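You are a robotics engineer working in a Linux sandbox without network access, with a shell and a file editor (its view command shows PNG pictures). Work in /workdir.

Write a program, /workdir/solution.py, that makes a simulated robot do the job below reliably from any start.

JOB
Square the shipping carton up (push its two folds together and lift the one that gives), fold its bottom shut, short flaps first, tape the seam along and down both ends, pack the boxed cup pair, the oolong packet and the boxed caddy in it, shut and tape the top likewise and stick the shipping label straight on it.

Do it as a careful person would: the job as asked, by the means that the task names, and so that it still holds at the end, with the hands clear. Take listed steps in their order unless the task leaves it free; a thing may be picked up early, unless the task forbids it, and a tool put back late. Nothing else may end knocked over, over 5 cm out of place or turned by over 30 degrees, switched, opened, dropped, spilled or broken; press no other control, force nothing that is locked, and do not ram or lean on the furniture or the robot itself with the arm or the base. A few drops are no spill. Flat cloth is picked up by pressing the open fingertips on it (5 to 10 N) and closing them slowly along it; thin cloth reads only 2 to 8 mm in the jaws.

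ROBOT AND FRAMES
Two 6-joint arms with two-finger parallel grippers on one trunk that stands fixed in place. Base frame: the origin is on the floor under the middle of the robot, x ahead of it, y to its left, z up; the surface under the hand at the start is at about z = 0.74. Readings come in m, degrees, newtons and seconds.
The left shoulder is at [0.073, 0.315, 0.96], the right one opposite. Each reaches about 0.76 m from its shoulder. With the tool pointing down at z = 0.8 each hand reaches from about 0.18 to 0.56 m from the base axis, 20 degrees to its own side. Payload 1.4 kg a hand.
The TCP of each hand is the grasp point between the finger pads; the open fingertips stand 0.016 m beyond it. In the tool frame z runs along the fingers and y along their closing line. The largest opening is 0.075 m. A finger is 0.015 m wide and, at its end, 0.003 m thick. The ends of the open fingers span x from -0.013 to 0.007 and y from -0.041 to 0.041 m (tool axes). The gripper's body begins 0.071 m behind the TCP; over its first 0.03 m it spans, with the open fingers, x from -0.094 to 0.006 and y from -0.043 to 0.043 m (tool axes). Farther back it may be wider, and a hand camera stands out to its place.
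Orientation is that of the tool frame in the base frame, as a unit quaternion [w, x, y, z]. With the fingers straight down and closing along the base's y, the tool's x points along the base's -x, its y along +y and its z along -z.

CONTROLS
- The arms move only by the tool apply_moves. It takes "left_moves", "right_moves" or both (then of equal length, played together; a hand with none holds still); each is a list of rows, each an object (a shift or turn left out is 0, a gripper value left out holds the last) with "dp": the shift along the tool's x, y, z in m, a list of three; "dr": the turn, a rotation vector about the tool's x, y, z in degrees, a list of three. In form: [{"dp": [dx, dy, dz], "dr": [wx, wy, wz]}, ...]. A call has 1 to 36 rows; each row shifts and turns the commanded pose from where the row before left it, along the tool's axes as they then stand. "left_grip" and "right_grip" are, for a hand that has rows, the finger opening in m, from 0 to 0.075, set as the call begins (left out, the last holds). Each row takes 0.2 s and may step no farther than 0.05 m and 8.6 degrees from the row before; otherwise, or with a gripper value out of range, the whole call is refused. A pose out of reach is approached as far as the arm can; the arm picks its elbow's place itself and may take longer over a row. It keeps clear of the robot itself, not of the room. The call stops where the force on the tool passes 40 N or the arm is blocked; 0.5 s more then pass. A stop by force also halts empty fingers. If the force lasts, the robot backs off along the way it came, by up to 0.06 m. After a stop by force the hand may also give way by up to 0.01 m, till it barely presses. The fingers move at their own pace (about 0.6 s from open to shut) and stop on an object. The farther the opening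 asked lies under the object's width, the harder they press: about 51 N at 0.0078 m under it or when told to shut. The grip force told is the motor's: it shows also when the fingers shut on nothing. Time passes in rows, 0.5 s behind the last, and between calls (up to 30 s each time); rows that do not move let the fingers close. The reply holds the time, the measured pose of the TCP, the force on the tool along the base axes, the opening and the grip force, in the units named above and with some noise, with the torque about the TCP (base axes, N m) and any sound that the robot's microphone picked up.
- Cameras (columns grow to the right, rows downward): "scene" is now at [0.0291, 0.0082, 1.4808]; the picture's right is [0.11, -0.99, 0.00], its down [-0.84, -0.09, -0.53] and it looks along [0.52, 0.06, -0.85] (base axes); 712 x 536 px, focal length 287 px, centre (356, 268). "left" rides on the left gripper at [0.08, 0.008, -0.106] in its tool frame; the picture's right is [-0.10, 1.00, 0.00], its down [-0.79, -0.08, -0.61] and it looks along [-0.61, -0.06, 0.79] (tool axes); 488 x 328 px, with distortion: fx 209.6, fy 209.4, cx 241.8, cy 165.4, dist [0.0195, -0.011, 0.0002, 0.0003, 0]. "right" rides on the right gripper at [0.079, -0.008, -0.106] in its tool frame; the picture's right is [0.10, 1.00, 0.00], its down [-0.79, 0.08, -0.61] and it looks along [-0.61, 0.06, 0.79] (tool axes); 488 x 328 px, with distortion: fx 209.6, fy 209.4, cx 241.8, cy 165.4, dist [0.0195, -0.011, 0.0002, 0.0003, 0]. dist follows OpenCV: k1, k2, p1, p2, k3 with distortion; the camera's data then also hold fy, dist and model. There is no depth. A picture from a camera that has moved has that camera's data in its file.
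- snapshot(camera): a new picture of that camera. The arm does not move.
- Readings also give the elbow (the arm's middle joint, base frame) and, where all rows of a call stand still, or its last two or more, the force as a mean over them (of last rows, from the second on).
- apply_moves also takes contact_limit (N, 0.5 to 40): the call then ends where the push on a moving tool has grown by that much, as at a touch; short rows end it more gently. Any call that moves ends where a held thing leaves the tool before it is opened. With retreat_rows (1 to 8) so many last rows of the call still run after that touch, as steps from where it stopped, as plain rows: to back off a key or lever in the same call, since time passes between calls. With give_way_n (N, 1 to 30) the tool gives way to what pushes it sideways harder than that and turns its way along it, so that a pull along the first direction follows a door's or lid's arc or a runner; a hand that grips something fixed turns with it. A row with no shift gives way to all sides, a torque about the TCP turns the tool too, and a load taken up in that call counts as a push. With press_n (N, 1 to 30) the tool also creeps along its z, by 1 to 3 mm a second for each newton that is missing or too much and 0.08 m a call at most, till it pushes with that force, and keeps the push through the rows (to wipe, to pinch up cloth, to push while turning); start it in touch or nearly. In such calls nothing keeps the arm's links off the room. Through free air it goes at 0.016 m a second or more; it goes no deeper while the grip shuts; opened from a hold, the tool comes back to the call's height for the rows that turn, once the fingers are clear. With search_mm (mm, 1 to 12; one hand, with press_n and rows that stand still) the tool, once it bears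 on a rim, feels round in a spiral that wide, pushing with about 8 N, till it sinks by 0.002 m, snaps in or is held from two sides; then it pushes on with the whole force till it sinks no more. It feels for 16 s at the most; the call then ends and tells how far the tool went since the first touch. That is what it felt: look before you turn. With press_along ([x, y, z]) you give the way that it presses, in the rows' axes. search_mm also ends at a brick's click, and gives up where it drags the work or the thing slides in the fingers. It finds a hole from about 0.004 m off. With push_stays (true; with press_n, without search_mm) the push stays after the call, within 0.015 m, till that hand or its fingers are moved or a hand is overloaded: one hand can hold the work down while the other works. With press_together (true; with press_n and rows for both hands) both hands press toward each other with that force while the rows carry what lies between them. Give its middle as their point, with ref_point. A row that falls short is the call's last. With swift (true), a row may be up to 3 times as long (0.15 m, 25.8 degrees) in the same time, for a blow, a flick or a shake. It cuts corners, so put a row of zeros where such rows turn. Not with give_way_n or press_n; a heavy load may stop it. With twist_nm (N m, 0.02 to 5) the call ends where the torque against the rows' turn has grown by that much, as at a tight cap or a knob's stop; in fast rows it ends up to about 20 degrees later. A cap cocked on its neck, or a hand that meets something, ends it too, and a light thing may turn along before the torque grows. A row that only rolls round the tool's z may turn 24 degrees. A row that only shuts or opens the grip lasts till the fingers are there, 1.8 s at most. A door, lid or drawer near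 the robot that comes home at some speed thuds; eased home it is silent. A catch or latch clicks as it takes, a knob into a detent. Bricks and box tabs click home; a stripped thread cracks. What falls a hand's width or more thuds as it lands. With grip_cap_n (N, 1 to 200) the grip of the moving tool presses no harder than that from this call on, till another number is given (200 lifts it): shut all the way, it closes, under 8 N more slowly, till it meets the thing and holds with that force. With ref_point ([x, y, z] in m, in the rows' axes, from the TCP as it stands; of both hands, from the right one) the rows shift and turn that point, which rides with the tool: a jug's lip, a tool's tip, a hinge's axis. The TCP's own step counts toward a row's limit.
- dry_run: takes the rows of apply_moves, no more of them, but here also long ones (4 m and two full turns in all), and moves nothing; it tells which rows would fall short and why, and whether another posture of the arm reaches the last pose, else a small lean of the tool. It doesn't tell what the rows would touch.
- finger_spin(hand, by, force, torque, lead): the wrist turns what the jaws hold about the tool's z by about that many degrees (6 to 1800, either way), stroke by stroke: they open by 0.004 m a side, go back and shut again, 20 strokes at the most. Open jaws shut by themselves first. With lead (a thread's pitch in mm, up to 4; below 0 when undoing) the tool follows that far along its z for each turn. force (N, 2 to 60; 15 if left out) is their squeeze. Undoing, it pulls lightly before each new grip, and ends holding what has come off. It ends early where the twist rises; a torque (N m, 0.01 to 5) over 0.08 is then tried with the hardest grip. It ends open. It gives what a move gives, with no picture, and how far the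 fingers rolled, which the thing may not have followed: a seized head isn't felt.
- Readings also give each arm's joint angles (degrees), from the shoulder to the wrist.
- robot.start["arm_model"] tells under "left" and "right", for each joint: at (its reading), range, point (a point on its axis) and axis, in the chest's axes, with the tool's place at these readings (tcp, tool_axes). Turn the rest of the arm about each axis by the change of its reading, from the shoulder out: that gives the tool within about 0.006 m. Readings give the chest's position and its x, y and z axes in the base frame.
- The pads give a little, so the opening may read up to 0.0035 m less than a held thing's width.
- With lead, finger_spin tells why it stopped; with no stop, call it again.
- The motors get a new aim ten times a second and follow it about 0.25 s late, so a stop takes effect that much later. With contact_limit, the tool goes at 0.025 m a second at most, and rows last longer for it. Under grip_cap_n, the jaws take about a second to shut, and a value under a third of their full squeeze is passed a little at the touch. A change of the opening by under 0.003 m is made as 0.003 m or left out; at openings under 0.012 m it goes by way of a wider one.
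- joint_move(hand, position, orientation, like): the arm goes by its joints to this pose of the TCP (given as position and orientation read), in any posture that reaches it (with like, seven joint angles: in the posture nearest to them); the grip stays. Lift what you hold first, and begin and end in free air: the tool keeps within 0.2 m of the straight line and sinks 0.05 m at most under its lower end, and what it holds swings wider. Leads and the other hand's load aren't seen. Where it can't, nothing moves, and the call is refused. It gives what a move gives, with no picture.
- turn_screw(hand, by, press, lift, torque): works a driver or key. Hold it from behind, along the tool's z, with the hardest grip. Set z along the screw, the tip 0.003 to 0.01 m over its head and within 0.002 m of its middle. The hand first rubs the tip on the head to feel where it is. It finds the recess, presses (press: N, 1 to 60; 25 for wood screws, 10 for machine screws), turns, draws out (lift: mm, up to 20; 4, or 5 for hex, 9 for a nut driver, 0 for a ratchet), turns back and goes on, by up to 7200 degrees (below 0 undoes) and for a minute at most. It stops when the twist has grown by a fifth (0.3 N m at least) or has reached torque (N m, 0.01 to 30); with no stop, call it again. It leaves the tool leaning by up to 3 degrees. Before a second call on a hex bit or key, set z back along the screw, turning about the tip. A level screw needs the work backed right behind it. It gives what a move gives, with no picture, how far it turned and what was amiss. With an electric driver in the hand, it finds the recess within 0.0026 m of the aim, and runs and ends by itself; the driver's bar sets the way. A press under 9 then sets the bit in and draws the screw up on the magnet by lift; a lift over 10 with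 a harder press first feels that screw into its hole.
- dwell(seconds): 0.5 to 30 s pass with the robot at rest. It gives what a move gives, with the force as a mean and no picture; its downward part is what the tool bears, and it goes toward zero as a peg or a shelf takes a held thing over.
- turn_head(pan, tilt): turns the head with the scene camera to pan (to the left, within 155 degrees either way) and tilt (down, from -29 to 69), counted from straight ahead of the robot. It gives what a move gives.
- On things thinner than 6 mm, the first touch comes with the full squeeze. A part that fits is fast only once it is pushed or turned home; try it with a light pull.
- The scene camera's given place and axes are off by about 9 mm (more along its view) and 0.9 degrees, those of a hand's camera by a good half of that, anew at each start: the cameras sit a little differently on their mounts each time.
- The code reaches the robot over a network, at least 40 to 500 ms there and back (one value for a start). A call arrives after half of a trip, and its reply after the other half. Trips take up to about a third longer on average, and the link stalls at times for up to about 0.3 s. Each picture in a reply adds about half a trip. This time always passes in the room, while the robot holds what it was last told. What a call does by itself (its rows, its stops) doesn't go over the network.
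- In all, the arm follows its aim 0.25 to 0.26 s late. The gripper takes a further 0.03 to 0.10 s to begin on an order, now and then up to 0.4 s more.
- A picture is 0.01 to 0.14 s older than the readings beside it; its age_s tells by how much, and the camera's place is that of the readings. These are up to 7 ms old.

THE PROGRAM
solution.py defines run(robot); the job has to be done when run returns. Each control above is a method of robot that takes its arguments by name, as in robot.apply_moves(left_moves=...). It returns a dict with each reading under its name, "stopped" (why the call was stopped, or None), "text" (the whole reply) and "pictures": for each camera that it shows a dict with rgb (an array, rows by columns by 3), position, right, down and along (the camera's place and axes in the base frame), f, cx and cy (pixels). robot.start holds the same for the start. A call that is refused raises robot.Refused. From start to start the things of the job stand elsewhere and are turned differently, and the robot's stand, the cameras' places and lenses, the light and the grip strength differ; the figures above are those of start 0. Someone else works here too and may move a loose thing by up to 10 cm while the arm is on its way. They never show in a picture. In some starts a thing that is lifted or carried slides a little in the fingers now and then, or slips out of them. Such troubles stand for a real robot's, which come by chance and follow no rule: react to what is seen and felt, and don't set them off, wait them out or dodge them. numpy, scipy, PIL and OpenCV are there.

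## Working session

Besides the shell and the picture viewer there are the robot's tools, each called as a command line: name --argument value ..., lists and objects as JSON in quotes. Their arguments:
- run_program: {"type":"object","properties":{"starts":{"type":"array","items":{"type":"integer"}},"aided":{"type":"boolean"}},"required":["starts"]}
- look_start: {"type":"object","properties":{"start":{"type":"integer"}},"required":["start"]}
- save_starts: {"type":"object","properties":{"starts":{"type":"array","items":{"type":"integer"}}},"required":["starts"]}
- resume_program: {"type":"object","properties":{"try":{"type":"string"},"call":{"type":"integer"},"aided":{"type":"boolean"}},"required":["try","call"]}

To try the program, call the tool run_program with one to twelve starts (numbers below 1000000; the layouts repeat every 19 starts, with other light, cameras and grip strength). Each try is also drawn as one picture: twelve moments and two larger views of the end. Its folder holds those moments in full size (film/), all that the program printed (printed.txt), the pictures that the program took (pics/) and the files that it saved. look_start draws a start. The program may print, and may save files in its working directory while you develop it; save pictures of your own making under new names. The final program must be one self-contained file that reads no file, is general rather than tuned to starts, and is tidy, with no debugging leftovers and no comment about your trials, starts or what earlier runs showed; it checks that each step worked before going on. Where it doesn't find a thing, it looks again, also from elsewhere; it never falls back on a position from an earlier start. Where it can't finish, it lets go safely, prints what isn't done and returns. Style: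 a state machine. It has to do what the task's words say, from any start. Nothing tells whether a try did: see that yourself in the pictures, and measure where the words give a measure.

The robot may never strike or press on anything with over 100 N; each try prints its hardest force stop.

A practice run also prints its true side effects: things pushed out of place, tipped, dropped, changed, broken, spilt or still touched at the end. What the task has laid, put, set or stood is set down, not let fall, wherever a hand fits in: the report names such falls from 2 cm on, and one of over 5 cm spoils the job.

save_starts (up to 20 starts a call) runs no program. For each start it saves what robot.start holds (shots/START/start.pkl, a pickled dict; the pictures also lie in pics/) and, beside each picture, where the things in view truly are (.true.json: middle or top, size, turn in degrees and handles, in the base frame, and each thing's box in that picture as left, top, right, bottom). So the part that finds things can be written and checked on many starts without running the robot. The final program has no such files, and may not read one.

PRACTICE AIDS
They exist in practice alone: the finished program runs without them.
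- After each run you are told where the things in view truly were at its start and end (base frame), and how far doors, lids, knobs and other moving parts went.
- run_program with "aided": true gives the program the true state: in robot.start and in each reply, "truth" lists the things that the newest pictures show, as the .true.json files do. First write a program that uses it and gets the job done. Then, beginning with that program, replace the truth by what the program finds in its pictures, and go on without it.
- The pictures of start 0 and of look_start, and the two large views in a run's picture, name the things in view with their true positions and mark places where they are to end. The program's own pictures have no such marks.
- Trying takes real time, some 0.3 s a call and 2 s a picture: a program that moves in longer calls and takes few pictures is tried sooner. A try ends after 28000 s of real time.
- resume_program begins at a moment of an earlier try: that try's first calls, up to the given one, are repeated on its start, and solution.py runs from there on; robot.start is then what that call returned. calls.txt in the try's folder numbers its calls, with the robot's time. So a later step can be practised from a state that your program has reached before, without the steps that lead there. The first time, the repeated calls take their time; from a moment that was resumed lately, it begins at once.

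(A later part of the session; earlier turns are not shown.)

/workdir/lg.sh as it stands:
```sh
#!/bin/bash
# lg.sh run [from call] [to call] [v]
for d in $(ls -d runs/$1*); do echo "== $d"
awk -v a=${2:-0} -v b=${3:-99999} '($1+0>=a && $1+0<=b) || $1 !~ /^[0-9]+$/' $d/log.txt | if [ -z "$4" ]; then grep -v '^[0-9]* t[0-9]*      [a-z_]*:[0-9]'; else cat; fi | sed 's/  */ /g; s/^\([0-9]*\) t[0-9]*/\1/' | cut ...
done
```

View /workdir/runs/064_start2/film.png

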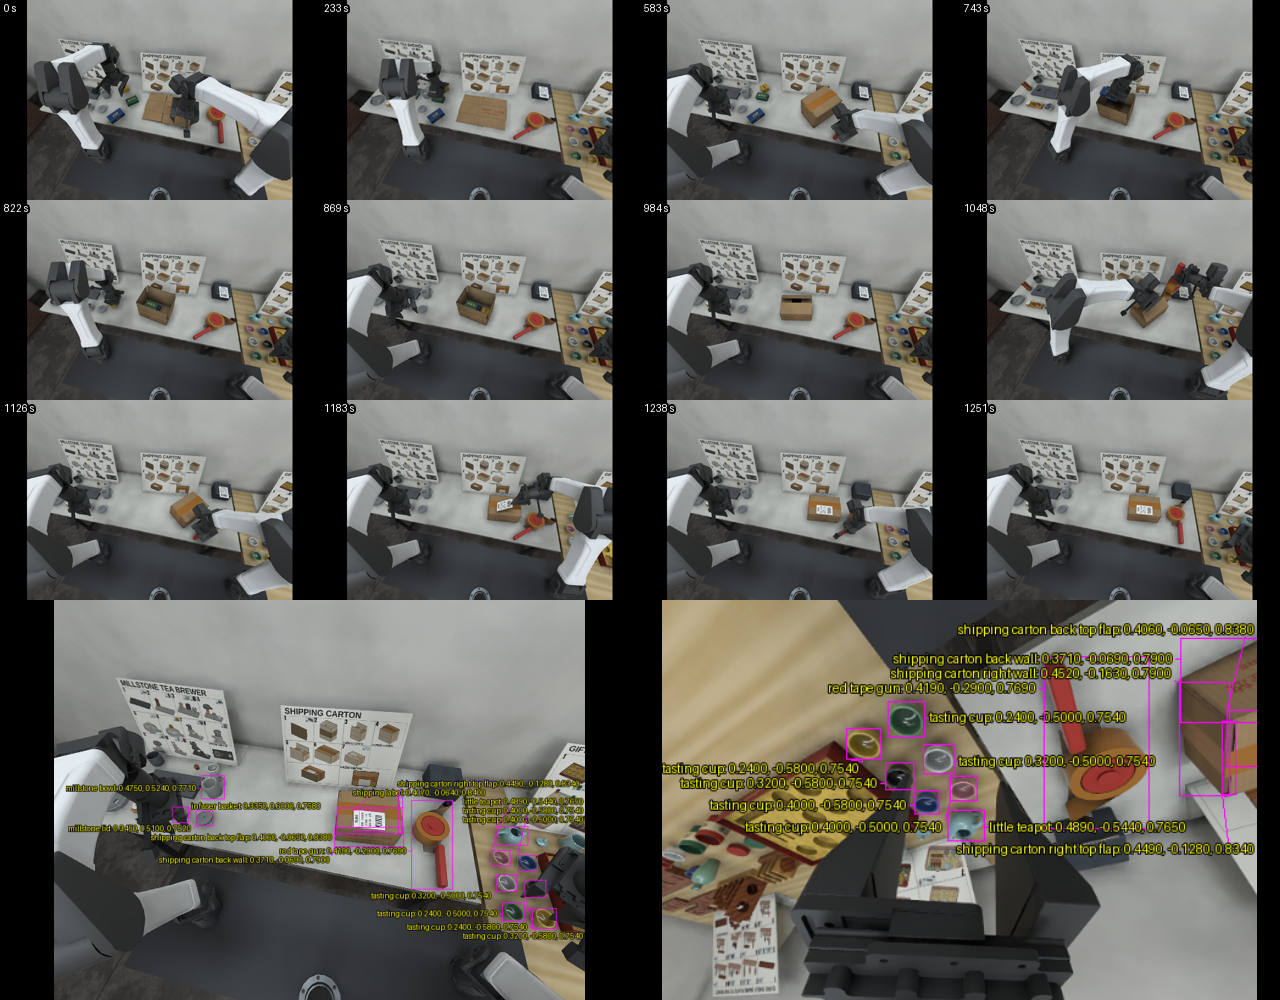

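```bash
cd /workdir; ./lg.sh 064
```

```text
== runs/064_start2
287 CHECK tape_bottom 1 stage_gun:1763/tape_seam
289 see look_round:1523/stage_gun m0.91 n174 moved [1 -1 0] carton at [432 92 860] -2 [89 75 85 52 52 2 4 -2 1] | err [2 -2 1] true [90 87 ? ? ? ? ? ? ?] tilt 90
290 CHECK tape_bottom 1 prepare:1647/tape_seam
292 see look_round:1523/prepare m0.94 n170 moved [0 -0 0] carton at [432 92 860] -2 [90 73 83 52 52 2 5 -2 1] | err [2 -2 1] true [90 87 ? ? ? ? ? ? ?] tilt 90
292 slide to [420 -35 0] 50
296 see approach:1530/slide m0.95 n354 moved [-0 1 0] carton at [432 93 860] -1 [90 71 83 53 52 0 0 -6 1] | err [2 -1 1] yaw 0.7 true [90 87 87 51 51 1 -0 1 1] tilt 90
307 CHECK tape_bottom 1 prepare:1647/tape_seam
309 see look_round:1523/prepare m0.86 n150 moved [0 -2 0] carton at [420 -37 860] 47 [89 72 83 51 51 2 -1 -5 1] | err [3 -1 1] true [? ? ? ? ? ? ? ? ?] tilt 90
309 READY taping [420 -37 0] 47 ease 1.2
312 see approach:1530/take m0.84 n166 moved [-3 2 0] tape gun at [415 -394 769] -50 | err [6 -0 0] [6 -1 0] yaw 1 tilt 0
320 hold take:1573/tape_seam m0.79 n122 w22 [-2 0 2] [-0 0 -0] tape gun at [414 -396 802] -50 | err [6 -1 3] [6 -1 2] yaw 1 tilt 0
324 see approach:1530/tape_seam m0.77 n248 moved [1 -0 0] carton at [422 -37 860] 47 [90 78 82 51 51 1 -3 -3 1] | err [4 -0 1] yaw 0.5 true [90 87 87 50 51 1 -0 1 1] tilt 90
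331 see tape_seam:1978/tape_bottom m0.78 n116 moved [-0 0 0] carton at [422 -37 860] 47 [89 90 90 90 90 1 -3 -2 1] | err [4 -1 1] yaw 1.1 true [90 90 90 90 90 1 -0 ? 1] tilt 90
334 hold tape_seam:1979/tape_bottom m0.85 n182 w22 [0 -1 -1] [-1 0 0] tape gun at [528 -140 863] -134 | err [5 2 4] [3 1 4] yaw 26 tilt 89
339 >> tape_seam:1983/tape_bottom heard: rip
343 >> tape_seam:1983/tape_bottom heard: rip
344 >> tape_seam:1983/tape_bottom heard: rip, rip
350 >> tape_seam:1990/tape_bottom heard: rip, rip, rip, rip, rip
351 >> tape_seam:1990/tape_bottom heard: rip
352 >> tape_seam:1990/tape_bottom the left forearm leant on something, up to 6 N
353 >> tape_seam:1990/tape_bottom the left forearm leant on something, up to 8 N
354 >> tape_seam:1990/tape_bottom the left forearm leant on something, up to 8 N
355 >> tape_seam:1990/tape_bottom heard: rip
356 >> tape_seam:1993/tape_bottom heard: rip
358 >> tape_seam:1993/tape_bottom heard: rip
360 >> tape_seam:1996/tape_bottom the left forearm leant on something, up to 4 N
360 >> tape_seam:1996/tape_bottom heard: snap
366 hold put:1579/tape_seam m0.85 n118 w22 [-2 0 -1] [1 1 -0] tape gun at [408 -402 800] -51 | err [7 -1 2] [6 -2 0] yaw 1 tilt 3
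373 see put:1587/tape_seam m0.85 n155 moved [-2 -0 0] tape gun at [413 -395 769] -51 | err [6 -0 0] [6 -1 0] yaw 1 tilt 0
374 CHECK pack 1 prepare:1647/roll
376 see look_round:1523/prepare m0.90 n152 moved [0 1 0] carton at [422 -36 860] 47 [89 90 90 90 90 1 -4 -1 1] | err [5 -1 1] true [? ? ? ? ? ? ? ? ?] tilt 90
376 slide to [465 -50 0] 10
380 see approach:1530/slide m0.83 n408 moved [-1 0 0] carton at [421 -36 860] 47 [90 90 90 90 90 1 -1 -3 1] | err [4 -1 1] yaw 1.0 true [90 90 90 90 90 1 -0 ? 0] tilt 90
390 CHECK pack 1 prepare:1647/roll
392 see look_round:1523/prepare m0.99 n167 moved [0 1 0] carton at [465 -49 860] 9 [90 90 90 90 90 1 0 -4 0] | err [5 -1 1] true [? ? ? ? ? ? ? ? ?] tilt 90
392 READY gripping [465 -49 0] 9 ease 1.3
396 see approach:1530/roll m0.92 n458 moved [-0 -0 0] carton at [465 -49 860] 9 [90 90 90 90 90 -0 -0 2 1] | err [4 0 1] yaw 0.9 true [90 90 90 90 90 1 -0 1 0] tilt 90
409 see roll:1698/pack m0.89 n476 moved [5 2 -0] carton at [425 102 813] -1 [90 90 90 90 90 2 4 2 1] | err [2 -1 0] yaw 1.0 true [90 90 90 90 90 1 -0 1 0] tilt 180
410 CHECK pack 2 prepare:1647/roll
412 see look_round:1523/prepare m0.97 n156 moved [1 -0 0] carton at [426 102 813] -2 [90 90 90 90 90 2 7 2 -1] | err [3 -1 0] yaw 0.6 true [90 ? ? ? ? 1 ? ? 0] tilt 180
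412 READY gripping [426 102 0] -2 ease 1.0
415 see approach:1530/take m1.00 n96 moved [-0 0 0] oolong packet at [465 402 757] 89 | err [-2 -0 0] yaw 0 tilt 0
423 hold take:1573/move_aside m1.00 n68 w49 [1 -3 -1] [-0 -1 -0] oolong packet at [465 401 783] 89 | err [-2 -0 -0] yaw 1 tilt 1
426 hold put:1579/move_aside m0.99 n79 w49 [0 -0 -1] [-0 0 0] oolong packet at [411 429 784] 121 | err [-2 -1 -1] yaw 1 tilt 0
433 see put:1587/move_aside m1.00 n102 moved [-2 -0 0] oolong packet at [413 425 757] 119 | err [-2 -1 0] yaw 0 tilt 0
437 see approach:1530/roll m0.94 n429 moved [-1 -0 0] carton at [425 101 814] -2 [90 90 90 90 90 1 1 2 1] | err [2 -1 0] yaw 0.6 true [90 90 90 90 90 1 -0 1 0] tilt 180
450 see roll:1698/pack m0.91 n452 moved [7 0 0] carton at [397 115 790] -11 [90 90 90 90 90 2 1 -0 1] | err [1 -2 0] yaw 0.9 true [90 90 90 90 90 1 -0 1 0] tilt 90
452 CHECK pack 3 prepare:1647/pack
454 see look_round:1523/prepare m0.94 n147 moved [-0 -0 0] carton at [397 115 790] -11 [89 90 90 90 90 2 3 1 1] | err [0 -1 0] yaw 0.7 true [90 ? ? ? ? 1 ? 1 ?] tilt 90
454 READY packing [397 115 0] -11 ease 1.2
457 see approach:1530/take m0.99 n114 moved [-2 1 0] boxed cup pair at [302 383 759] 145 | err [-3 -2 0] yaw 1 tilt 0
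465 hold take:1573/pack_good m1.00 n76 w54 [-0 0 -1] [-0 1 0] boxed cup pair at [305 383 789] 145 | err [-3 -1 -0] yaw 1 tilt 0
468 hold pack_good:2042/pack m0.00 n0 w54 [0 0 0] [0 0 0] boxed cup pair at [407 156 938] 80 | err [-0 0 2] yaw 1 tilt 1
470 see pack_good:2043/pack m0.97 n189 moved [-0 0 0] carton at [397 115 790] -11 [89 90 90 90 90 -0 3 1 2] | err [1 -2 0] yaw 0.6 true [90 90 90 90 90 1 -0 1 0] tilt 90
473 >> pack_good:2047/pack the left forearm leant on something, up to 5 N
474 >> pack_good:2050/pack the left forearm leant on something, up to 5 N
475 >> pack_good:2051/pack the left forearm leant on something, up to 6 N
476 CHECK pack 3 prepare:1647/pack
478 see look_round:1523/prepare m0.94 n144 moved [2 0 0] carton at [399 115 790] -11 [89 90 90 90 90 1 3 1 -0] | err [1 -1 0] yaw 0.6 true [90 ? ? ? ? 1 ? 1 ?] tilt 90
478 READY packing [399 115 0] -11 ease 1.2
481 see approach:1530/take m1.00 n96 moved [-0 1 0] oolong packet at [413 425 757] 120 | err [-3 -1 0] yaw 1 tilt 0
489 hold take:1573/pack_good m1.00 n66 w49 [2 1 -2] [-0 -3 0] oolong packet at [414 425 787] 120 | err [-2 -0 -0] yaw 1 tilt 0
492 hold pack_good:2042/pack m0.00 n0 w49 [0 0 0] [0 0 0] oolong packet at [408 155 933] 79 | err [1 -1 -1] yaw 2 tilt 2
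494 see pack_good:2043/pack m0.96 n184 moved [-0 0 0] carton at [398 115 790] -12 [89 90 90 90 90 -1 3 1 -1] | err [1 -2 0] yaw 0.4 true [90 90 90 90 90 1 -0 1 -1] tilt 90
500 CHECK pack 3 prepare:1647/pack
502 see look_round:1523/prepare m0.94 n146 moved [-0 -0 0] carton at [398 115 790] -11 [89 90 90 90 90 1 4 1 -0] | err [1 -1 0] yaw 0.6 true [90 ? ? ? ? 1 ? 1 ?] tilt 90
502 READY packing [398 115 0] -11 ease 1.2
505 see approach:1530/take m1.00 n88 moved [1 1 0] boxed caddy at [547 414 760] 50 | err [-1 1 0] yaw -0 tilt 0
513 hold take:1573/move_aside m1.00 n69 w54 [-1 -0 -2] [-0 2 -0] boxed caddy at [544 413 780] 49 | err [-2 1 0] yaw 1 tilt 1
516 hold put:1579/move_aside m1.00 n59 w54 [0 -0 0] [0 -1 0] boxed caddy at [386 431 788] 1 | err [-2 -2 -1] yaw 0 tilt 3
523 see put:1587/move_aside m1.00 n88 moved [-2 -0 0] boxed caddy at [388 425 760] 0 | err [-3 -2 0] yaw 0 tilt 0
526 see approach:1530/take m0.90 n72 moved [1 0 0] boxed caddy at [389 425 760] 1 | err [-2 -2 0] yaw 1 tilt 0
534 hold take:1573/pack_good m0.94 n51 w54 [-0 0 -2] [-0 -1 0] boxed caddy at [390 426 792] 1 | err [-2 -1 -0] yaw 1 tilt 0
538 hold pack_good:2042/pack m0.00 n0 w54 [0 0 0] [0 0 0] boxed caddy at [389 55 937] 169 | err [1 -1 -2] yaw 0 tilt 2
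540 see pack_good:2043/pack m1.00 n235 moved [0 0 0] carton at [398 115 790] -11 [90 90 90 90 90 2 2 2 -0] | err [1 -2 0] yaw 0.6 true [90 90 90 90 90 1 -0 1 -1] tilt 90
546 CHECK fold_top 3 prepare:1647/fold_flaps
548 see look_round:1523/prepare m0.94 n153 moved [-0 -0 0] carton at [398 115 790] -11 [90 90 90 90 90 2 3 1 -0] | err [1 -1 0] yaw 0.5 true [90 ? ? ? ? 1 ? 1 ?] tilt 90
548 slide to [405 115 0] 8
552 see approach:1530/slide m0.94 n406 moved [0 1 0] carton at [399 116 790] -11 [90 90 90 90 90 6 11 2 0] | err [2 -1 0] yaw 1.2 true [90 90 90 90 90 1 -0 1 -1] tilt 90
561 CHECK fold_top 3 prepare:1647/fold_flaps
563 see look_round:1523/prepare m0.89 n143 moved [-1 -2 0] carton at [404 113 790] 8 [91 90 90 90 90 0 11 -0 -0] | err [1 -4 0] yaw 0.5 true [90 ? ? ? ? 1 ? 1 ?] tilt 90
563 READY folding [404 113 0] 8 ease 1.3
567 see approach:1530/fold_flaps m0.90 n335 moved [-1 3 0] carton at [403 116 790] 7 [90 90 90 90 90 1 7 0 0] | err [1 -2 0] yaw 0.4 true [90 ? 90 ? 90 1 -0 1 -1] tilt 90
577 >> fold_flaps:1893/fold_top stopped in row 4 (right hand): the held thing left the tool; the commanded pose is now the measured one
591 see fold_flaps:1908/fold_top m0.78 n223 moved [3 3 0] carton at [406 119 790] 9 [90 90 90 90 90 89 90 90 -1] | err [1 -2 0] yaw 1.2 true [90 ? ? ? ? 90 90 90 -1] tilt 90
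608 see fold_flaps:1918/fold_top m0.95 n369 moved [-2 -3 0] carton at [403 116 790] 10 [90 90 90 90 90 84 88 52 52] | err [2 -2 0] yaw 0.9 true [90 ? ? 90 ? 87 87 52 52] tilt 90
609 CHECK tape_top 3 stage_gun:1763/tape_seam
611 see look_round:1523/stage_gun m1.00 n184 moved [0 0 0] carton at [404 116 790] 11 [90 90 90 90 90 82 85 53 53] | err [1 -2 0] yaw 1.2 true [90 ? ? ? ? 87 ? 52 ?] tilt 90
612 CHECK tape_top 3 prepare:1647/tape_seam
614 see look_round:1523/prepare m1.00 n186 moved [-0 0 0] carton at [404 116 790] 11 [90 90 90 90 90 81 83 53 53] | err [1 -2 0] yaw 1.2 true [90 ? ? ? ? 87 ? 52 ?] tilt 90
614 slide to [435 -95 0] 50
618 see approach:1530/slide m1.00 n419 moved [0 0 0] carton at [404 117 790] 11 [90 90 90 90 90 81 82 53 53] | err [2 -2 0] yaw 1.4 true [90 ? ? 90 ? 87 87 52 52] tilt 90
629 CHECK tape_top 3 prepare:1647/tape_seam
631 see look_round:1523/prepare m1.00 n171 moved [0 -2 0] carton at [435 -97 790] 48 [90 90 90 90 90 79 80 53 52] | err [4 1 0] yaw 0.7 true [? ? ? ? ? ? ? 52 ?] tilt 90
631 READY taping [435 -97 0] 48 ease 1.3
634 see approach:1530/take m0.85 n166 moved [-3 2 0] tape gun at [413 -395 769] -51 | err [6 0 0] [5 -1 0] yaw 1 tilt 0
642 hold take:1573/tape_seam m0.70 n104 w22 [-2 1 5] [0 1 -0] tape gun at [411 -397 802] -51 | err [6 -0 5] [6 -2 6] yaw 1 tilt 1
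647 see approach:1530/tape_seam m0.95 n255 moved [0 -0 0] carton at [436 -98 790] 47 [90 90 90 90 90 81 81 53 52] | err [5 0 0] yaw 0.6 true [90 ? 90 90 ? 87 87 52 51] tilt 90
654 see tape_seam:1978/tape_top m0.87 n122 moved [-1 -0 0] carton at [435 -98 790] 48 [90 90 90 90 90 90 90 90 89] | err [4 0 0] yaw 0.8 true [90 ? ? 90 ? 90 90 90 90] tilt 90
657 hold tape_seam:1979/tape_top m0.89 n172 w22 [1 -1 -4] [-1 -1 0] tape gun at [539 -202 794] -134 | err [6 0 4] [4 1 3] yaw -43 tilt 87
661 >> tape_seam:1983/tape_top heard: rip
662 >> tape_seam:1983/tape_top heard: rip, snap, rip
666 >> tape_seam:1983/tape_top heard: rip
667 >> tape_seam:1983/tape_top heard: rip, rip
673 >> tape_seam:1990/tape_top heard: rip, rip, rip
674 >> tape_seam:1990/tape_top heard: rip
678 >> tape_seam:1990/tape_top heard: rip, snap, rip
680 >> tape_seam:1993/tape_top heard: snap
686 hold put:1579/tape_seam m0.76 n105 w22 [-0 1 3] [0 1 -1] tape gun at [402 -398 802] -53 | err [6 -1 2] [5 -3 4] yaw 1 tilt 2
693 see put:1587/tape_seam m0.85 n162 moved [-1 0 0] tape gun at [412 -394 769] -51 | err [6 -1 0] [6 -2 0] yaw 0 tilt 0
694 CHECK label 3 prepare:1647/label
696 see look_round:1523/prepare m1.00 n182 moved [1 0 0] carton at [436 -98 790] 48 [90 90 90 90 90 90 90 90 89] | err [5 0 0] yaw 0.8 true [90 ? ? ? ? ? ? 90 ?] tilt 90
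696 slide to [435 -65 0] 5
700 see approach:1530/slide m0.87 n410 moved [0 -0 0] carton at [436 -98 790] 48 [90 90 90 90 90 90 90 90 89] | err [6 -0 0] yaw 1.1 true [90 ? ? 90 ? 90 90 90 90] tilt 90
710 CHECK label 3 prepare:1647/label
712 see look_round:1523/prepare m0.97 n194 moved [-2 2 0] carton at [433 -63 790] 5 [90 90 90 90 90 90 90 90 89] | err [6 1 0] true [90 ? ? ? ? ? 90 ? ?]
712 READY labelling [433 -63 0] 5 ease 1.3
723 see approach:1530/label m0.87 n387 moved [-0 -1 0] carton at [432 -64 790] 5 [90 90 90 90 90 90 90 90 89] | err [4 0 0] yaw 0.5 true [90 ? 90 90 ? 90 90 90 90] tilt 90
741 CHECK tidy 3 tidy:2095
743 see look_round:1523/tidy m0.97 n197 moved [-0 2 0] carton at [432 -62 790] 5 [90 90 90 90 90 90 90 90 89] | err [5 2 0] true [90 ? ? ? ? ? 90 ? ?] tilt 90
746 see approach:1530/take m0.73 n93 moved [2 -2 0] tape gun at [417 -397 769] -50 | err [10 -4 0] [8 -6 0] yaw 1 tilt 0
754 hold take:1573/move_gun m0.70 n63 w22 [-1 1 3] [0 -0 1] tape gun at [421 -395 804] -49 | err [10 -2 3] [9 -4 3] yaw 2 tilt 0
757 hold put:1579/move_gun m0.88 n107 w22 [-2 1 -2] [-0 -1 -1] tape gun at [549 -355 802] -3 | err [9 -1 0] [9 -2 1] yaw 1 tilt 1
764 see put:1587/move_gun m0.93 n123 moved [-2 2 0] tape gun at [550 -345 769] -1 | err [9 -1 0] [9 -1 0] yaw 0 tilt 0
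765 END
```

```bash
cd /workdir; ls runs/064_start2/pics | tr '\n' ' ' | cut -c1-1500; echo; ls runs/064_start2/film; sed -n '1,3p' runs/064_start2/calls.txt; ./lg.sh 064 335 362 v | cut -c1-200; ./lg.sh 064 658 682 v
```

```text
325_scene.json 325_scene.png 328_scene.json 328_scene.png 330_scene.json 330_scene.png 331_left.json 331_left.png 332_right.json 332_right.png 345_scene.json 345_scene.png 347_scene.json 347_scene.png 348_right.json 348_right.png 355_scene.json 355_scene.png 356_right.json 356_right.png 359_scene.json 359_scene.png 360_left.json 360_left.png 366_scene.json 366_scene.png 367_right.json 367_right.png 368_scene.json 368_scene.png 369_right.json 369_right.png 370_left.json 370_left.png 403_scene.json 403_scene.png 404_right.json 404_right.png 410_scene.json 410_scene.png 411_right.json 411_right.png 414_scene.json 414_scene.png 416_scene.json 416_scene.png 417_left.json 417_left.png 418_right.json 418_right.png 430_scene.json 430_scene.png 432_scene.json 432_scene.png 433_left.json 433_left.png 434_right.json 434_right.png 445_scene.json 445_scene.png 446_left.json 446_left.png 447_right.json 447_right.png 450_scene.json 450_scene.png 452_scene.json 452_scene.png 453_left.json 453_left.png 460_scene.json 460_scene.png 461_left.json 461_left.png 463_scene.json 463_scene.png 464_left.json 464_left.png 470_scene.json 470_scene.png 471_left.json 471_left.png 473_scene.json 473_scene.png 474_left.json 474_left.png 475_right.json 475_right.png 486_scene.json 486_scene.png 487_left.json 487_left.png 488_right.json 488_right.png 492_scene.json 492_scene.png 494_scene.json 494_scene.png 495_left.json 495_left.png 502_scene.json 502_scene.png 503_left.json 503_left.png 505_scene.json 505_s

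00_0s.png
01_233s.png
02_583s.png
03_743s.png
04_822s.png
05_869s.png
06_984s.png
07_1048s.png
08_1126s.png
09_1183s.png
10_1238s.png
11_1251s.png
1 6.2 s apply_moves
2 6.3 s snapshot
3 11.0 s apply_moves
== runs/064_start2
335 tape_seam:1981/tape_bottom l[372 11 918] e[-1 2 -4] [1 1 -0] F[-1 1 19] w35
336 tape_seam:1982/tape_bottom l[371 11 917] e[-2 2 -4] [1 1 -0] F[-0 2 20] w35
337 tape_seam:1983/tape_bottom l[372 11 917] e[-1 2 -4] [1 1 -0] F[-1 1 20] w35 r[537 -134 1053] e[2 -2 -2] [-0 0 -0] F[4 -0 -3] w22
338 tape_seam:1983/tape_bottom l[372 11 917] e[-1 2 -4] [1 1 -0] F[-2 2 21] w35 r[535 -132 1051] e[-0 -0 -3] [0 1 -0] F[6 -4 -4] w22
339 >> tape_seam:1983/tape_bottom heard: rip
339 tape_seam:1983/tape_bottom l[372 11 918] e[-1 2 -3] [1 1 -0] F[-2 1 20] w35 r[536 -132 1078] e[1 -0 -8] [0 1 -0] F[3 -3 -7] w22
340 tape_seam:1983/tape_bottom l[372 11 918] e[-1 2 -3] [1 1 -0] F[-1 2 21] w35 r[537 -133 1100] e[1 -1 -7] [-0 1 -0] F[2 -2 -7] w22
341 tape_seam:1983/tape_bottom l[372 11 918] e[-1 2 -3] [1 1 -0] F[-1 2 20] w35 r[533 -127 1118] e[0 1 -2] [0 0 -0] F[-0 0 -6] w22
342 tape_seam:1983/tape_bottom l[372 11 918] e[-1 1 -3] [1 1 -0] F[-2 2 20] w35 r[521 -115 1126] e[3 0 -0] [0 -0 -0] F[4 2 -4] w22
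343 >> tape_seam:1983/tape_bottom heard: rip
343 tape_seam:1983/tape_bottom l[372 11 918] e[-1 1 -3] [1 1 -0] F[-1 1 19] w35 r[517 -116 1121] e[1 -2 -1] [0 -0 -0] F[2 -0 5] w22
344 >> tape_seam:1983/tape_bottom heard: rip, rip
344 tape_seam:1983/tape_bottom l[372 11 918] e[-1 1 -3] [1 1 -0] F[-2 2 20] w35 r[455 -57 1124] e[5 -5 -0] [-1 -1 -1] F[1 0 4] w22
345 tape_seam:1984/tape_bottom l[358 25 944] e[-1 2 -3] [0 0 0] F[1 -1 1] w34 r[454 -55 1123] e[4 -3 -1] [-1 -1 -1] F[2 0 4] w22
346 tape_seam:1985/tape_bottom l[463 21 939] e[3 4 -2] [1 -1 1] F[-4 1 -1] w0 r[454 -55 1124] e[4 -4 -0] [-1 -1 -1] F[1 -0 3] w22
347 tape_seam:1987/tape_bottom r[454 -55 1124] e[4 -4 -0] [-1 -1 -1] F[2 -0 4] w22
348 tape_seam:1988/tape_bottom l[462 17 922] e[1 -1 5] [-0 0 0] F[1 -0 1] w0 r[454 -55 1124] e[4 -4 -0] [-1 -2 -1] F[2 0 3] w22
349 tape_seam:1989/tape_bottom l[461 17 917] e[1 -1 0] [-0 1 0] F[0 1 15] w0 r[454 -56 1123] e[4 -4 -0] [-1 -1 -1] F[3 1 3] w22
350 >> tape_seam:1990/tape_bottom heard: rip, rip, rip, rip, rip
350 tape_seam:1990/tape_bottom l[461 16 917] e[1 -1 0] [-0 0 0] F[0 0 15] w0 r[298 100 1092] e[7 0 -1] [0 -1 -1] F[1 -2 3] w22
351 >> tape_seam:1990/tape_bottom heard: rip
351 tape_seam:1990/tape_bottom l[462 16 917] e[1 -1 0] [-0 0 -0] F[1 0 16] w0 r[267 127 1079] e[7 -1 -2] [-0 -1 -1] F[-1 -4 -0] w22
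352 >> tape_seam:1990/tape_bottom the left forearm leant on something, up to 6 N
352 tape_seam:1990/tape_bottom l[461 16 918] e[1 -2 0] [-1 0 -0] F[0 1 15] w0 r[260 132 1078] e[15 -11 5] [1 -1 -4] F[1 -8 -3] w22
353 >> tape_seam:1990/tape_bottom the left forearm leant on something, up to 8 N
353 tape_seam:1990/tape_bottom l[462 17 918] e[2 -1 0] [-1 0 0] F[0 -1 14] w0 r[258 133 1076] e[23 -19 24] [4 -2 -7] F[1 -7 1] w22
354 >> tape_seam:1990/tape_bottom the left forearm leant on something, up to 8 N
354 tape_seam:1990/tape_bottom l[462 17 917] e[1 -1 -0] [-1 1 0] F[-0 0 16] w0 r[260 131 1051] e[19 -15 10] [-4 -5 -4] F[-0 -0 1] w22
355 >> tape_seam:1990/tape_bottom heard: rip
355 tape_seam:1990/tape_bottom l[462 17 917] e[2 -1 0] [-1 0 0] F[0 0 16] w0 r[264 127 1028] e[23 -19 32] [-9 -10 -5] F[-1 1 8] w22
356 >> tape_seam:1993/tape_bottom heard: rip
356 tape_seam:1993/tape_bottom l[462 16 917] e[2 -1 0] [-1 0 0] F[1 -0 14] w0 r[282 108 1058] e[23 -21 41] [-6 -10 -5] F[1 1 7] w22
357 tape_seam:1993/tape_bottom l[462 16 917] e[2 -1 0] [-1 0 0] F[1 -0 15] w0 r[301 93 1082] e[25 -19 51] [-3 -11 -5] F[-1 1 5] w22
358 >> tape_seam:1993/tape_bottom heard: rip
358 tape_seam:1993/tape_bottom l[462 16 917] e[2 -1 0] [-1 0 0] F[1 1 14] w0 r[318 79 1100] e[25 -18 59] [0 -11 -6] F[0 0 5] w22
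359 tape_seam:1993/tape_bottom l[462 16 918] e[2 -1 0] [-1 0 0] F[-0 0 15] w0 r[333 68 1111] e[25 -15 64] [3 -12 -5] F[0 1 4] w22
360 >> tape_seam:1996/tape_bottom the left forearm leant on something, up to 4 N
360 >> tape_seam:1996/tape_bottom heard: snap
360 tape_seam:1996/tape_bottom l[462 16 918] e[2 -1 0] [-1 0 0] F[1 -0 16] w0 r[292 109 1150] e[8 4 -4] [1 0 -0] F[0 -1 -6] w22
361 tape_seam:1997/tape_bottom l[462 17 961] e[2 -0 -1] [0 0 0] F[-1 0 -0] w0
362 tape_seam:1998/tape_bottom l[200 400 981] e[-2 -2 3] [2 -0 1] F[1 1 1] w0
== runs/064_start2
658 tape_seam:1981/tape_top l[383 -49 849] e[-3 3 -3] [1 1 -0] F[-2 3 21] w36 r[562 -209 984] e[-3 -2 2] [-1 0 -1] F[1 -0 -3] w22
659 tape_seam:1982/tape_top l[383 -49 849] e[-3 3 -3] [1 1 -0] F[-2 2 21] w36
660 tape_seam:1983/tape_top l[383 -49 849] e[-3 3 -3] [1 1 -0] F[-2 2 22] w36 r[552 -196 976] e[2 -2 -6] [-0 0 -0] F[4 -1 -5] w22
661 >> tape_seam:1983/tape_top heard: rip
661 tape_seam:1983/tape_top l[383 -49 849] e[-3 3 -3] [1 1 -0] F[-3 4 22] w36 r[550 -195 976] e[1 -1 -6] [-0 1 -0] F[7 -4 -5] w22
662 >> tape_seam:1983/tape_top heard: rip, snap, rip
662 tape_seam:1983/tape_top l[383 -49 849] e[-3 3 -3] [1 1 -0] F[-2 3 22] w36 r[551 -194 1005] e[1 -1 -9] [-0 1 -0] F[4 -4 -7] w22
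663 tape_seam:1983/tape_top l[383 -49 849] e[-3 3 -3] [1 1 -0] F[-2 2 21] w36 r[552 -195 1026] e[2 -1 -9] [-0 1 -0] F[2 -2 -7] w22
664 tape_seam:1983/tape_top l[383 -50 849] e[-3 3 -3] [1 1 -0] F[-2 2 20] w36 r[549 -190 1045] e[3 1 -3] [0 0 -0] F[1 -1 -4] w22
665 tape_seam:1983/tape_top l[383 -50 849] e[-3 2 -3] [1 1 0] F[-2 2 22] w36 r[536 -175 1054] e[4 2 -0] [0 -0 -0] F[3 -0 -4] w22
666 >> tape_seam:1983/tape_top heard: rip
666 tape_seam:1983/tape_top l[383 -50 849] e[-3 2 -2] [1 1 0] F[-2 1 20] w36 r[533 -176 1049] e[3 -0 -1] [-0 -0 -1] F[3 -1 3] w22
667 >> tape_seam:1983/tape_top heard: rip, rip
667 tape_seam:1983/tape_top l[383 -50 849] e[-3 2 -2] [1 1 0] F[-2 2 20] w36 r[470 -114 1051] e[7 0 -1] [-1 -1 -1] F[2 -0 4] w22
668 tape_seam:1984/tape_top l[372 -37 872] e[1 2 -5] [1 0 0] F[2 -2 -1] w35 r[470 -114 1051] e[7 0 -0] [-1 -1 -1] F[2 -0 4] w22
669 tape_seam:1985/tape_top l[476 -39 868] e[4 4 -4] [1 0 2] F[-4 2 -0] w0 r[469 -114 1052] e[6 1 -0] [-1 -1 -1] F[2 -1 5] w22
670 tape_seam:1987/tape_top r[469 -114 1052] e[6 1 -0] [-1 -1 -1] F[3 0 4] w22
671 tape_seam:1988/tape_top l[472 -46 852] e[-1 -3 4] [-1 -1 -1] F[0 1 2] w0 r[469 -114 1052] e[6 1 -0] [-1 -1 -1] F[3 0 3] w22
672 tape_seam:1989/tape_top l[470 -46 848] e[-2 -2 -0] [-1 -0 -1] F[-2 1 15] w0 r[469 -114 1052] e[6 1 -0] [-1 -1 -1] F[3 1 3] w22
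673 >> tape_seam:1990/tape_top heard: rip, rip, rip
673 tape_seam:1990/tape_top l[470 -47 847] e[-3 -3 -1] [-1 -0 -1] F[-0 1 16] w0 r[309 42 1020] e[7 9 -2] [0 -0 -1] F[-0 -2 4] w22
674 >> tape_seam:1990/tape_top heard: rip
674 tape_seam:1990/tape_top l[470 -47 847] e[-3 -4 -1] [-1 -0 -1] F[0 2 16] w0 r[274 74 996] e[3 13 -14] [-0 1 -0] F[-0 -2 -4] w22
675 tape_seam:1990/tape_top l[470 -47 847] e[-3 -4 -1] [-1 -0 -1] F[-0 -0 16] w0 r[258 84 985] e[3 10 -17] [-1 2 0] F[-1 -3 -3] w22
676 tape_seam:1990/tape_top l[470 -47 847] e[-3 -4 -0] [-1 -0 -1] F[0 0 15] w0 r[251 92 971] e[5 9 -11] [-0 1 -0] F[-0 0 -2] w22
677 tape_seam:1990/tape_top l[470 -47 847] e[-3 -4 -0] [-1 -0 -1] F[-0 1 16] w0 r[258 83 959] e[6 5 -12] [-1 0 -1] F[-4 2 -3] w22
678 >> tape_seam:1990/tape_top heard: rip, snap, rip
678 tape_seam:1990/tape_top l[470 -47 847] e[-3 -4 -0] [-1 -0 -1] F[-0 0 16] w0 r[259 82 917] e[7 4 -9] [-1 -0 -1] F[-3 3 -2] w22
679 tape_seam:1993/tape_top l[470 -47 847] e[-3 -4 -0] [-1 -0 -1] F[-0 0 16] w0 r[276 67 941] e[7 5 -5] [-0 -0 -1] F[-1 3 -6] w22
680 >> tape_seam:1993/tape_top heard: snap
680 tape_seam:1993/tape_top l[470 -47 848] e[-3 -4 -0] [-1 -0 -1] F[-0 0 15] w0 r[293 53 961] e[5 7 1] [0 -1 -1] F[-1 4 -5] w22
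681 tape_seam:1996/tape_top l[470 -47 847] e[-3 -4 -1] [-1 -0 -1] F[0 0 16] w0 r[299 52 1078] e[3 13 -4] [1 0 0] F[0 1 -7] w22
682 tape_seam:1997/tape_top l[470 -45 889] e[-3 -2 -3] [-0 0 -1] F[-1 -0 -1] w0
```

```bash
cd /workdir; ls runs/064_start2/pics | grep png | sed 's/.png//' | tr '\n' ' ' | cut -c1-3000; echo; wc -l runs/064_start2/calls.txt; sed -n '695,702p' runs/064_start2/calls.txt; cat replay.py
```

```text
325_scene 328_scene 330_scene 331_left 332_right 345_scene 347_scene 348_right 355_scene 356_right 359_scene 360_left 366_scene 367_right 368_scene 369_right 370_left 403_scene 404_right 410_scene 411_right 414_scene 416_scene 417_left 418_right 430_scene 432_scene 433_left 434_right 445_scene 446_left 447_right 450_scene 452_scene 453_left 460_scene 461_left 463_scene 464_left 470_scene 471_left 473_scene 474_left 475_right 486_scene 487_left 488_right 492_scene 494_scene 495_left 502_scene 503_left 505_scene 506_left 507_scene 508_left 516_scene 518_scene 519_left 526_scene 527_left 529_scene 530_left 531_scene 532_left 540_scene 542_scene 543_left 550_scene 551_left 553_scene 554_left 560_scene 561_left 563_scene 564_left 571_scene 572_left 575_scene 576_left 577_scene 578_left 586_scene 588_scene 589_left 590_right 601_scene 603_scene 604_right 605_left 628_scene 629_left 644_scene 645_left 646_right 649_scene 652_scene 654_scene 655_left 656_right 669_scene 671_scene 672_right 679_scene 680_right 684_scene 685_left 691_scene 692_right 693_scene 694_right 695_left 724_scene 725_right 731_scene 732_right 735_scene 737_scene 738_left 739_right 751_scene 761_scene 762_right 782_scene 784_scene 785_right 792_scene 793_right 795_scene 796_right 802_scene 803_right 

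765 runs/064_start2/calls.txt
695 1132.3 s apply_moves
696 1132.4 s snapshot
697 1138.8 s apply_moves
698 1138.8 s snapshot
699 1138.9 s snapshot
700 1139.0 s snapshot
701 1140.1 s apply_moves
702 1141.1 s apply_moves
exec(open('/workdir/load.py').read())
class Rep:
    def snapshot(s,camera): return {'pictures':{camera:s.pic}}
def replay(d,keep=lambda k:True):
    out,mount=pickle.load(open(d+'/cal.pkl','rb')); r=Rep(); r.start=pickle.load(open('/workdir/shots/%s/start.pkl'%d.split('start')[1],'rb'))
    A=Arms(r); E=Eyes(r,A); T={}
    def look(o):
        for h in HANDS: A[h].read=REST-A[h].error(REST); A[h].width=0; A[h].lead=np.zeros(6)
        if o['cam']!='scene': A[o['cam']].read=o['read']; A[o['cam']].lead=o['lead']
        r.pic=o['pic']; return E.look(o['cam'])
    V=[look(out[0])]; shots=[]
    for k,o in enumerate(out[1:-1]):
        if keep(k): V.append(look(o)); shots.append((o['cam'],A[o['cam']].q,o['lead']))
    X=E.solve(V,shots)
    for o in out[:-1]:
        for t in o.get('truth') or []: T[t['name']]=t
    return A,E,X,V,T
def true_pose(n,T):
    k={'carton':'shipping carton','tape gun':'red tape gun','label feeder':'shipping label'}.get(n,n)
    if k not in T: return None
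    c=T[k]; p=vec(*c['centre']); y=c['yaw']
    if n=='carton': return p+Rz(y+90)@vec(0,-.07,.004),y+90
    if n=='tape gun': return p+Rz(y)@vec(.1415,-.0505,0),y
    return p,y+90*(n=='label feeder')
def compare(B,T):
    for n,t in B.things.items():
        tp=true_pose(n,T)
        if tp: print('    %-14s'%n,np.round((t.pose[0]-tp[0])*1000,1),'%.1f'%wrap((t.yaw if n=='carton' else heading(t.pose[1][:,0]))-tp[1],90),'m%.2f n%d'%(t.match,t.seen))
def topmap(B,sc=2):
    im=np.dstack([np.where(B.inside>0,255,120)]*3).astype(np.uint8); im[B.free==0]=(0,0,160); im=cv2.resize(im,None,fx=sc,fy=sc,interpolation=0)
    for b in B.room().boxes[1:]:
        c=((corners(b)[:,:2]-MAP_CORNER)/CELL+.5)[:,::-1]*sc; cv2.polylines(im,[cv2.convexHull(c.astype(np.int32))],True,(0,150,0),1)
    return im[::-1,::-1][30*sc:-50*sc,50*sc:-60*sc].copy()
if __name__=='__main__':
    ims=[]
    for d in sys.argv[1:]:
        if not os.path.exists(d+'/solved.pkl'): pickle.dump(replay(d),open(d+'/solved.pkl','wb'))
        A,E,X,V,T=pickle.load(open(d+'/solved.pkl','rb')); t0=time.time(); B=Bench(E,V,X); print(d,round(time.time()-t0,1),len(B.fixed),[np.round((A[h].base[0]-A[h].nominal.base[0])*1000) for h in HANDS],rotvec(A['left'].base[1])); compare(B,T)
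        ims+=[topmap(B)]
    sheet(ims,3)
```

```bash
cd /workdir; cat > mont.py <<'E'
import sys,cv2,numpy as np
# mont.py dir cols name[:x0,y0,x1,y1][@scale] ...
d=sys.argv[1]; cols=int(sys.argv[2]); ims=[]
import glob
d=sorted(glob.glob('/workdir/runs/'+d+'*'))[0]
for a in sys.argv[3:]:
    sc=1
    if '@' in a: a,sc=a.split('@'); sc=float(sc)
    n,*c=a.split(':'); f=(glob.glob(d+'/pics/'+n+'*.png') or glob.glob(d+'/film/'+n+'*.png') or glob.glob(d+'/'+n+'*.png'))[0]; im=cv2.imread(f)
    if c: x0,y0,x1,y1=map(int,c[0].split(',')); im=im[y0:y1,x0:x1]
    ims.append(cv2.resize(im,None,fx=sc,fy=sc,interpolation=cv2.INTER_CUBIC))
H=max(i.shape[0] for i in ims);W=max(i.shape[1] for i in ims)
ims=[cv2.copyMakeBorder(i,0,H-i.shape[0],0,W-i.shape[1],0) for i in ims]
while len(ims)%cols: ims.append(ims[0]*0)
cv2.imwrite('/workdir/tmp/a.png',np.vstack([np.hstack(ims[i:i+cols]) for i in range(0,len(ims),cols)]))
E
python3 mont.py 064 2 417_left@1.3 418_right@1.3 738_left@1.3 739_right@1.3
```

```text
(no output)
```

View /workdir/tmp/a.png

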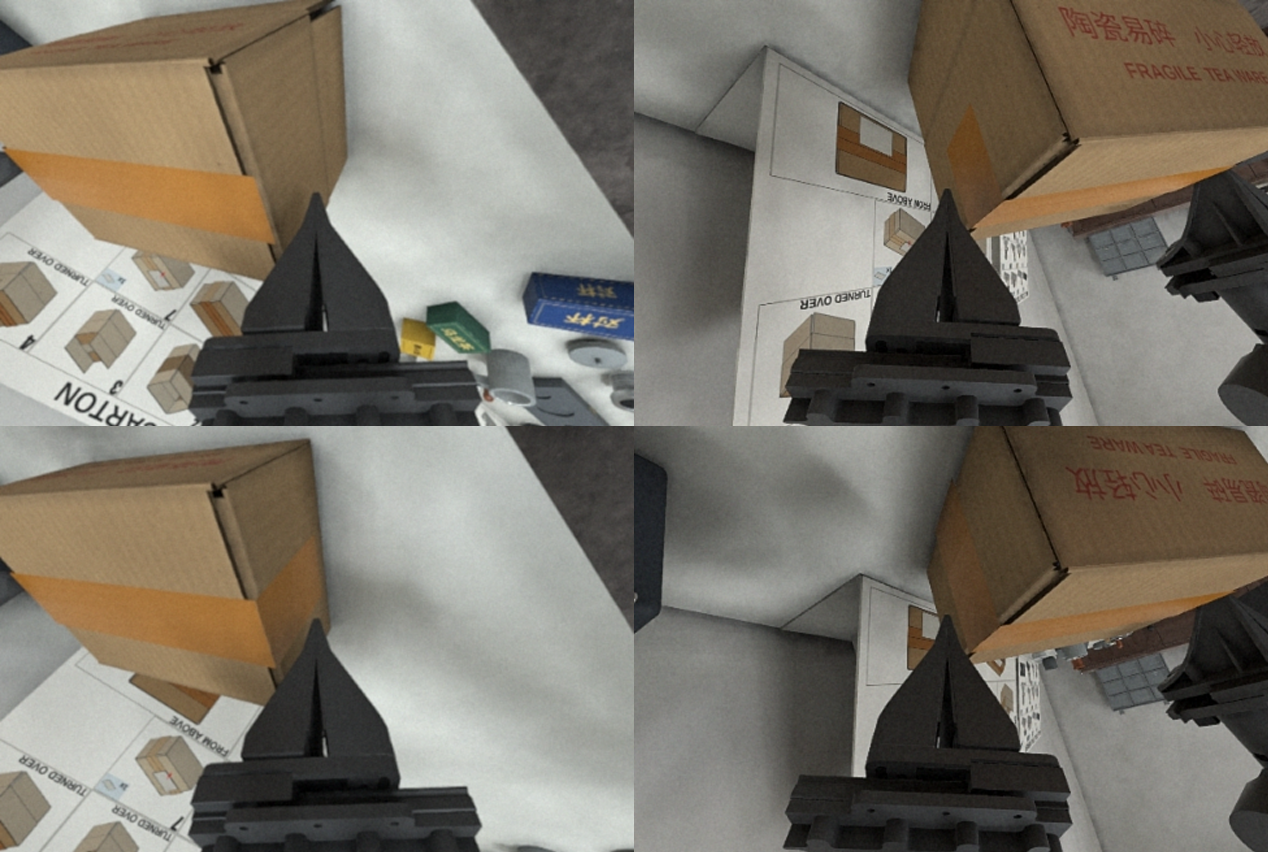

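```bash
cd /workdir; grep -l snap runs/*/printed.txt | tr '\n' ' '; echo; for f in $(grep -l snap runs/*/printed.txt | tail -4); do echo == $f; grep -n -B1 -A1 snap $f | cut -c1-230 | head -12; done; grep -n "def tape" -A48 lib2.py | cut -c1-200 | head -90
```

```text
246:def tape(b,C,Z,dv=-.017,W=4.):
247-    b.at['right']=MIR[1].T@(-MIR[0])
248-    G=lambda u,z,lean=0: gun_at(C+Z@[dv,u,z],lean,Z)
249-    def pf(Fu,Fz): return {'right':Z@[0,Fu,W-Fz]}
250-    def tr(n,*a):
251-        T=b.truth; b.truth={}; b.snap('scene',n+'_s'); p,R=b.pose('right'); r=(p+R@b.at['right']-C)@Z
252-        t=b.truth.get('shipping carton',{}); log('    ',n,'read',np.round(r*1000),'true',gun_true(b.truth,C,Z),np.round(b.force('right')@Z,1),t.get('centre'),t.get('yaw')); b.truth={**T,**b.truth}
253-    b.quiet=True
254-    b.go(step=.006,right=G(-.1145,-.055,0)); b.go(rows=3,hold=2,right=(None,None),push=pf(5,0)); tr('a')
255-    b.go(step=.006,right=G(-.1145,-.018,0),push=pf(4.5,0)); tr('b')
256-    b.go(step=.005,right=G(-.1145,.003,0),push=pf(2.5,0)); tr('c')
257-    b.go(step=.005,right=[G(-.11,.016,0),G(-.09,.022,0)],push=pf(0,0)); tr('d')
258-    b.go(rows=3,right=G(-.088,.0175,0),push=pf(0,7)); tr('e')
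259-    b.go(step=.008,right=G(-.015,.0175,5),push=pf(0,8)); tr('f'); b.mark('f')
260-    H=lambda z: tip(C+Z@[.054,.0,z],Z@tool_R(-143,55))
261-    b.go(step=.01,left=b.rel('left',Z@[0,.02,.025]),push={'left':[0,0,0]})
262-    b.go(joints=True,grip={'left':0},left=[(b.aim['left'][0]+Z@[.05,0,0],H(0)[1]),H(.03)]); b.settle('left')
263-    b.go(step=.008,left=H(.006)); b.go(rows=3,left=H(.006),push={'left':[0,0,-13]}); tr('g')
264-    b.go(step=.008,right=G(.08,.0175,42),push=pf(0,7)); tr('h')
265-    b.go(step=.005,right=G(.105,.0175,48),push=pf(0,3)); tr('i')
266-    b.go(step=.005,right=[G(.12,.014,50),G(.128,-.002,52)],push=pf(0,0)); tr('j')
267-    b.go(rows=3,right=G(.1145,-.008,54),push=pf(-4,0)); tr('k')
268-    b.go(step=.006,right=G(.1145,-.058,54),push=pf(-4.5,0)); tr('l'); b.mark('l')
269-    for l in(45,37,30,24):
270-        r=b.go(turn=3,right=G(.1145,-.058,l),push=pf(-3,0)); tr('m%d'%l)
271-        if 'snap' in r['text']: break
272-    b.go(step=.01,right=[G(.15,-.05,l),G(.16,.05,20)],push=pf(0,0)); tr('n')
273-    b.go(step=.01,left=H(.05),push={'left':[0,0,0]})
274-    b.go(right=[G(.15,.08,10),gun_at([.36,-.28,C[2]+.087],0,Rz(30))])
275-    b.go(joints=True,left=([.33,.25,1.0],DOWN)); tr('o'); b.at['right']=TIP
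276-def clamp(C,psi,out=0,lift=0,s=22):
277-    Z=Rz(psi); P={}
278-    for h,sg in SIDE.items():
279-        t=np.interp(-sg*psi,[-60,0,60],[0,20,38])
280-        P[h]=easy(h,lambda i,j:tip(C+Z@[0,sg*(.1045+out),-.025+lift],Z@Ry(-t-i)@Rx(-sg*(s+j))@DOWN),(3,1))
281-    return P
282-def carry(b,z,C2,psi2,F=7):
283-    C,Z=box_now(b,z); psi=yaw_of(Z); C2=A([*C2,z])
284-    f=lambda psi,F: {h:Rz(psi)@[0,-sg*F,0] for h,sg in SIDE.items()}
285-    b.quiet=True
286-    b.go(joints=True,grip={h:0 for h in HANDS},**multi([clamp(C,psi,.02,.08),clamp(C,psi,.02)])); b.settle(*HANDS)
287-    b.go(step=.008,**clamp(C,psi)); b.quiet=False; b.go(rows=3,push=f(psi,F),**clamp(C,psi)); b.carton('t0')
288-    n=int(abs(psi2-psi)/15)+1
289-    for k in range(1,n+1):
290-        a=psi+(psi2-psi)*k/n; b.go(step=.012,hold=int(k==n),push=f(a,F),**clamp(C+(C2-C)*k/n,a))
291-    b.carton('t1'); b.quiet=True
292-    b.go(rows=2,push=f(0,0),**clamp(C2,psi2)); b.go(step=.015,**multi([clamp(C2,psi2,.02),clamp(C2,psi2,.03,.1)])); b.carton('t2')
293-    if 'MOCK' in globals(): b.v['mockbox']=C2[:2],psi2
294-def flat_R(az,pitch,side=1):
```

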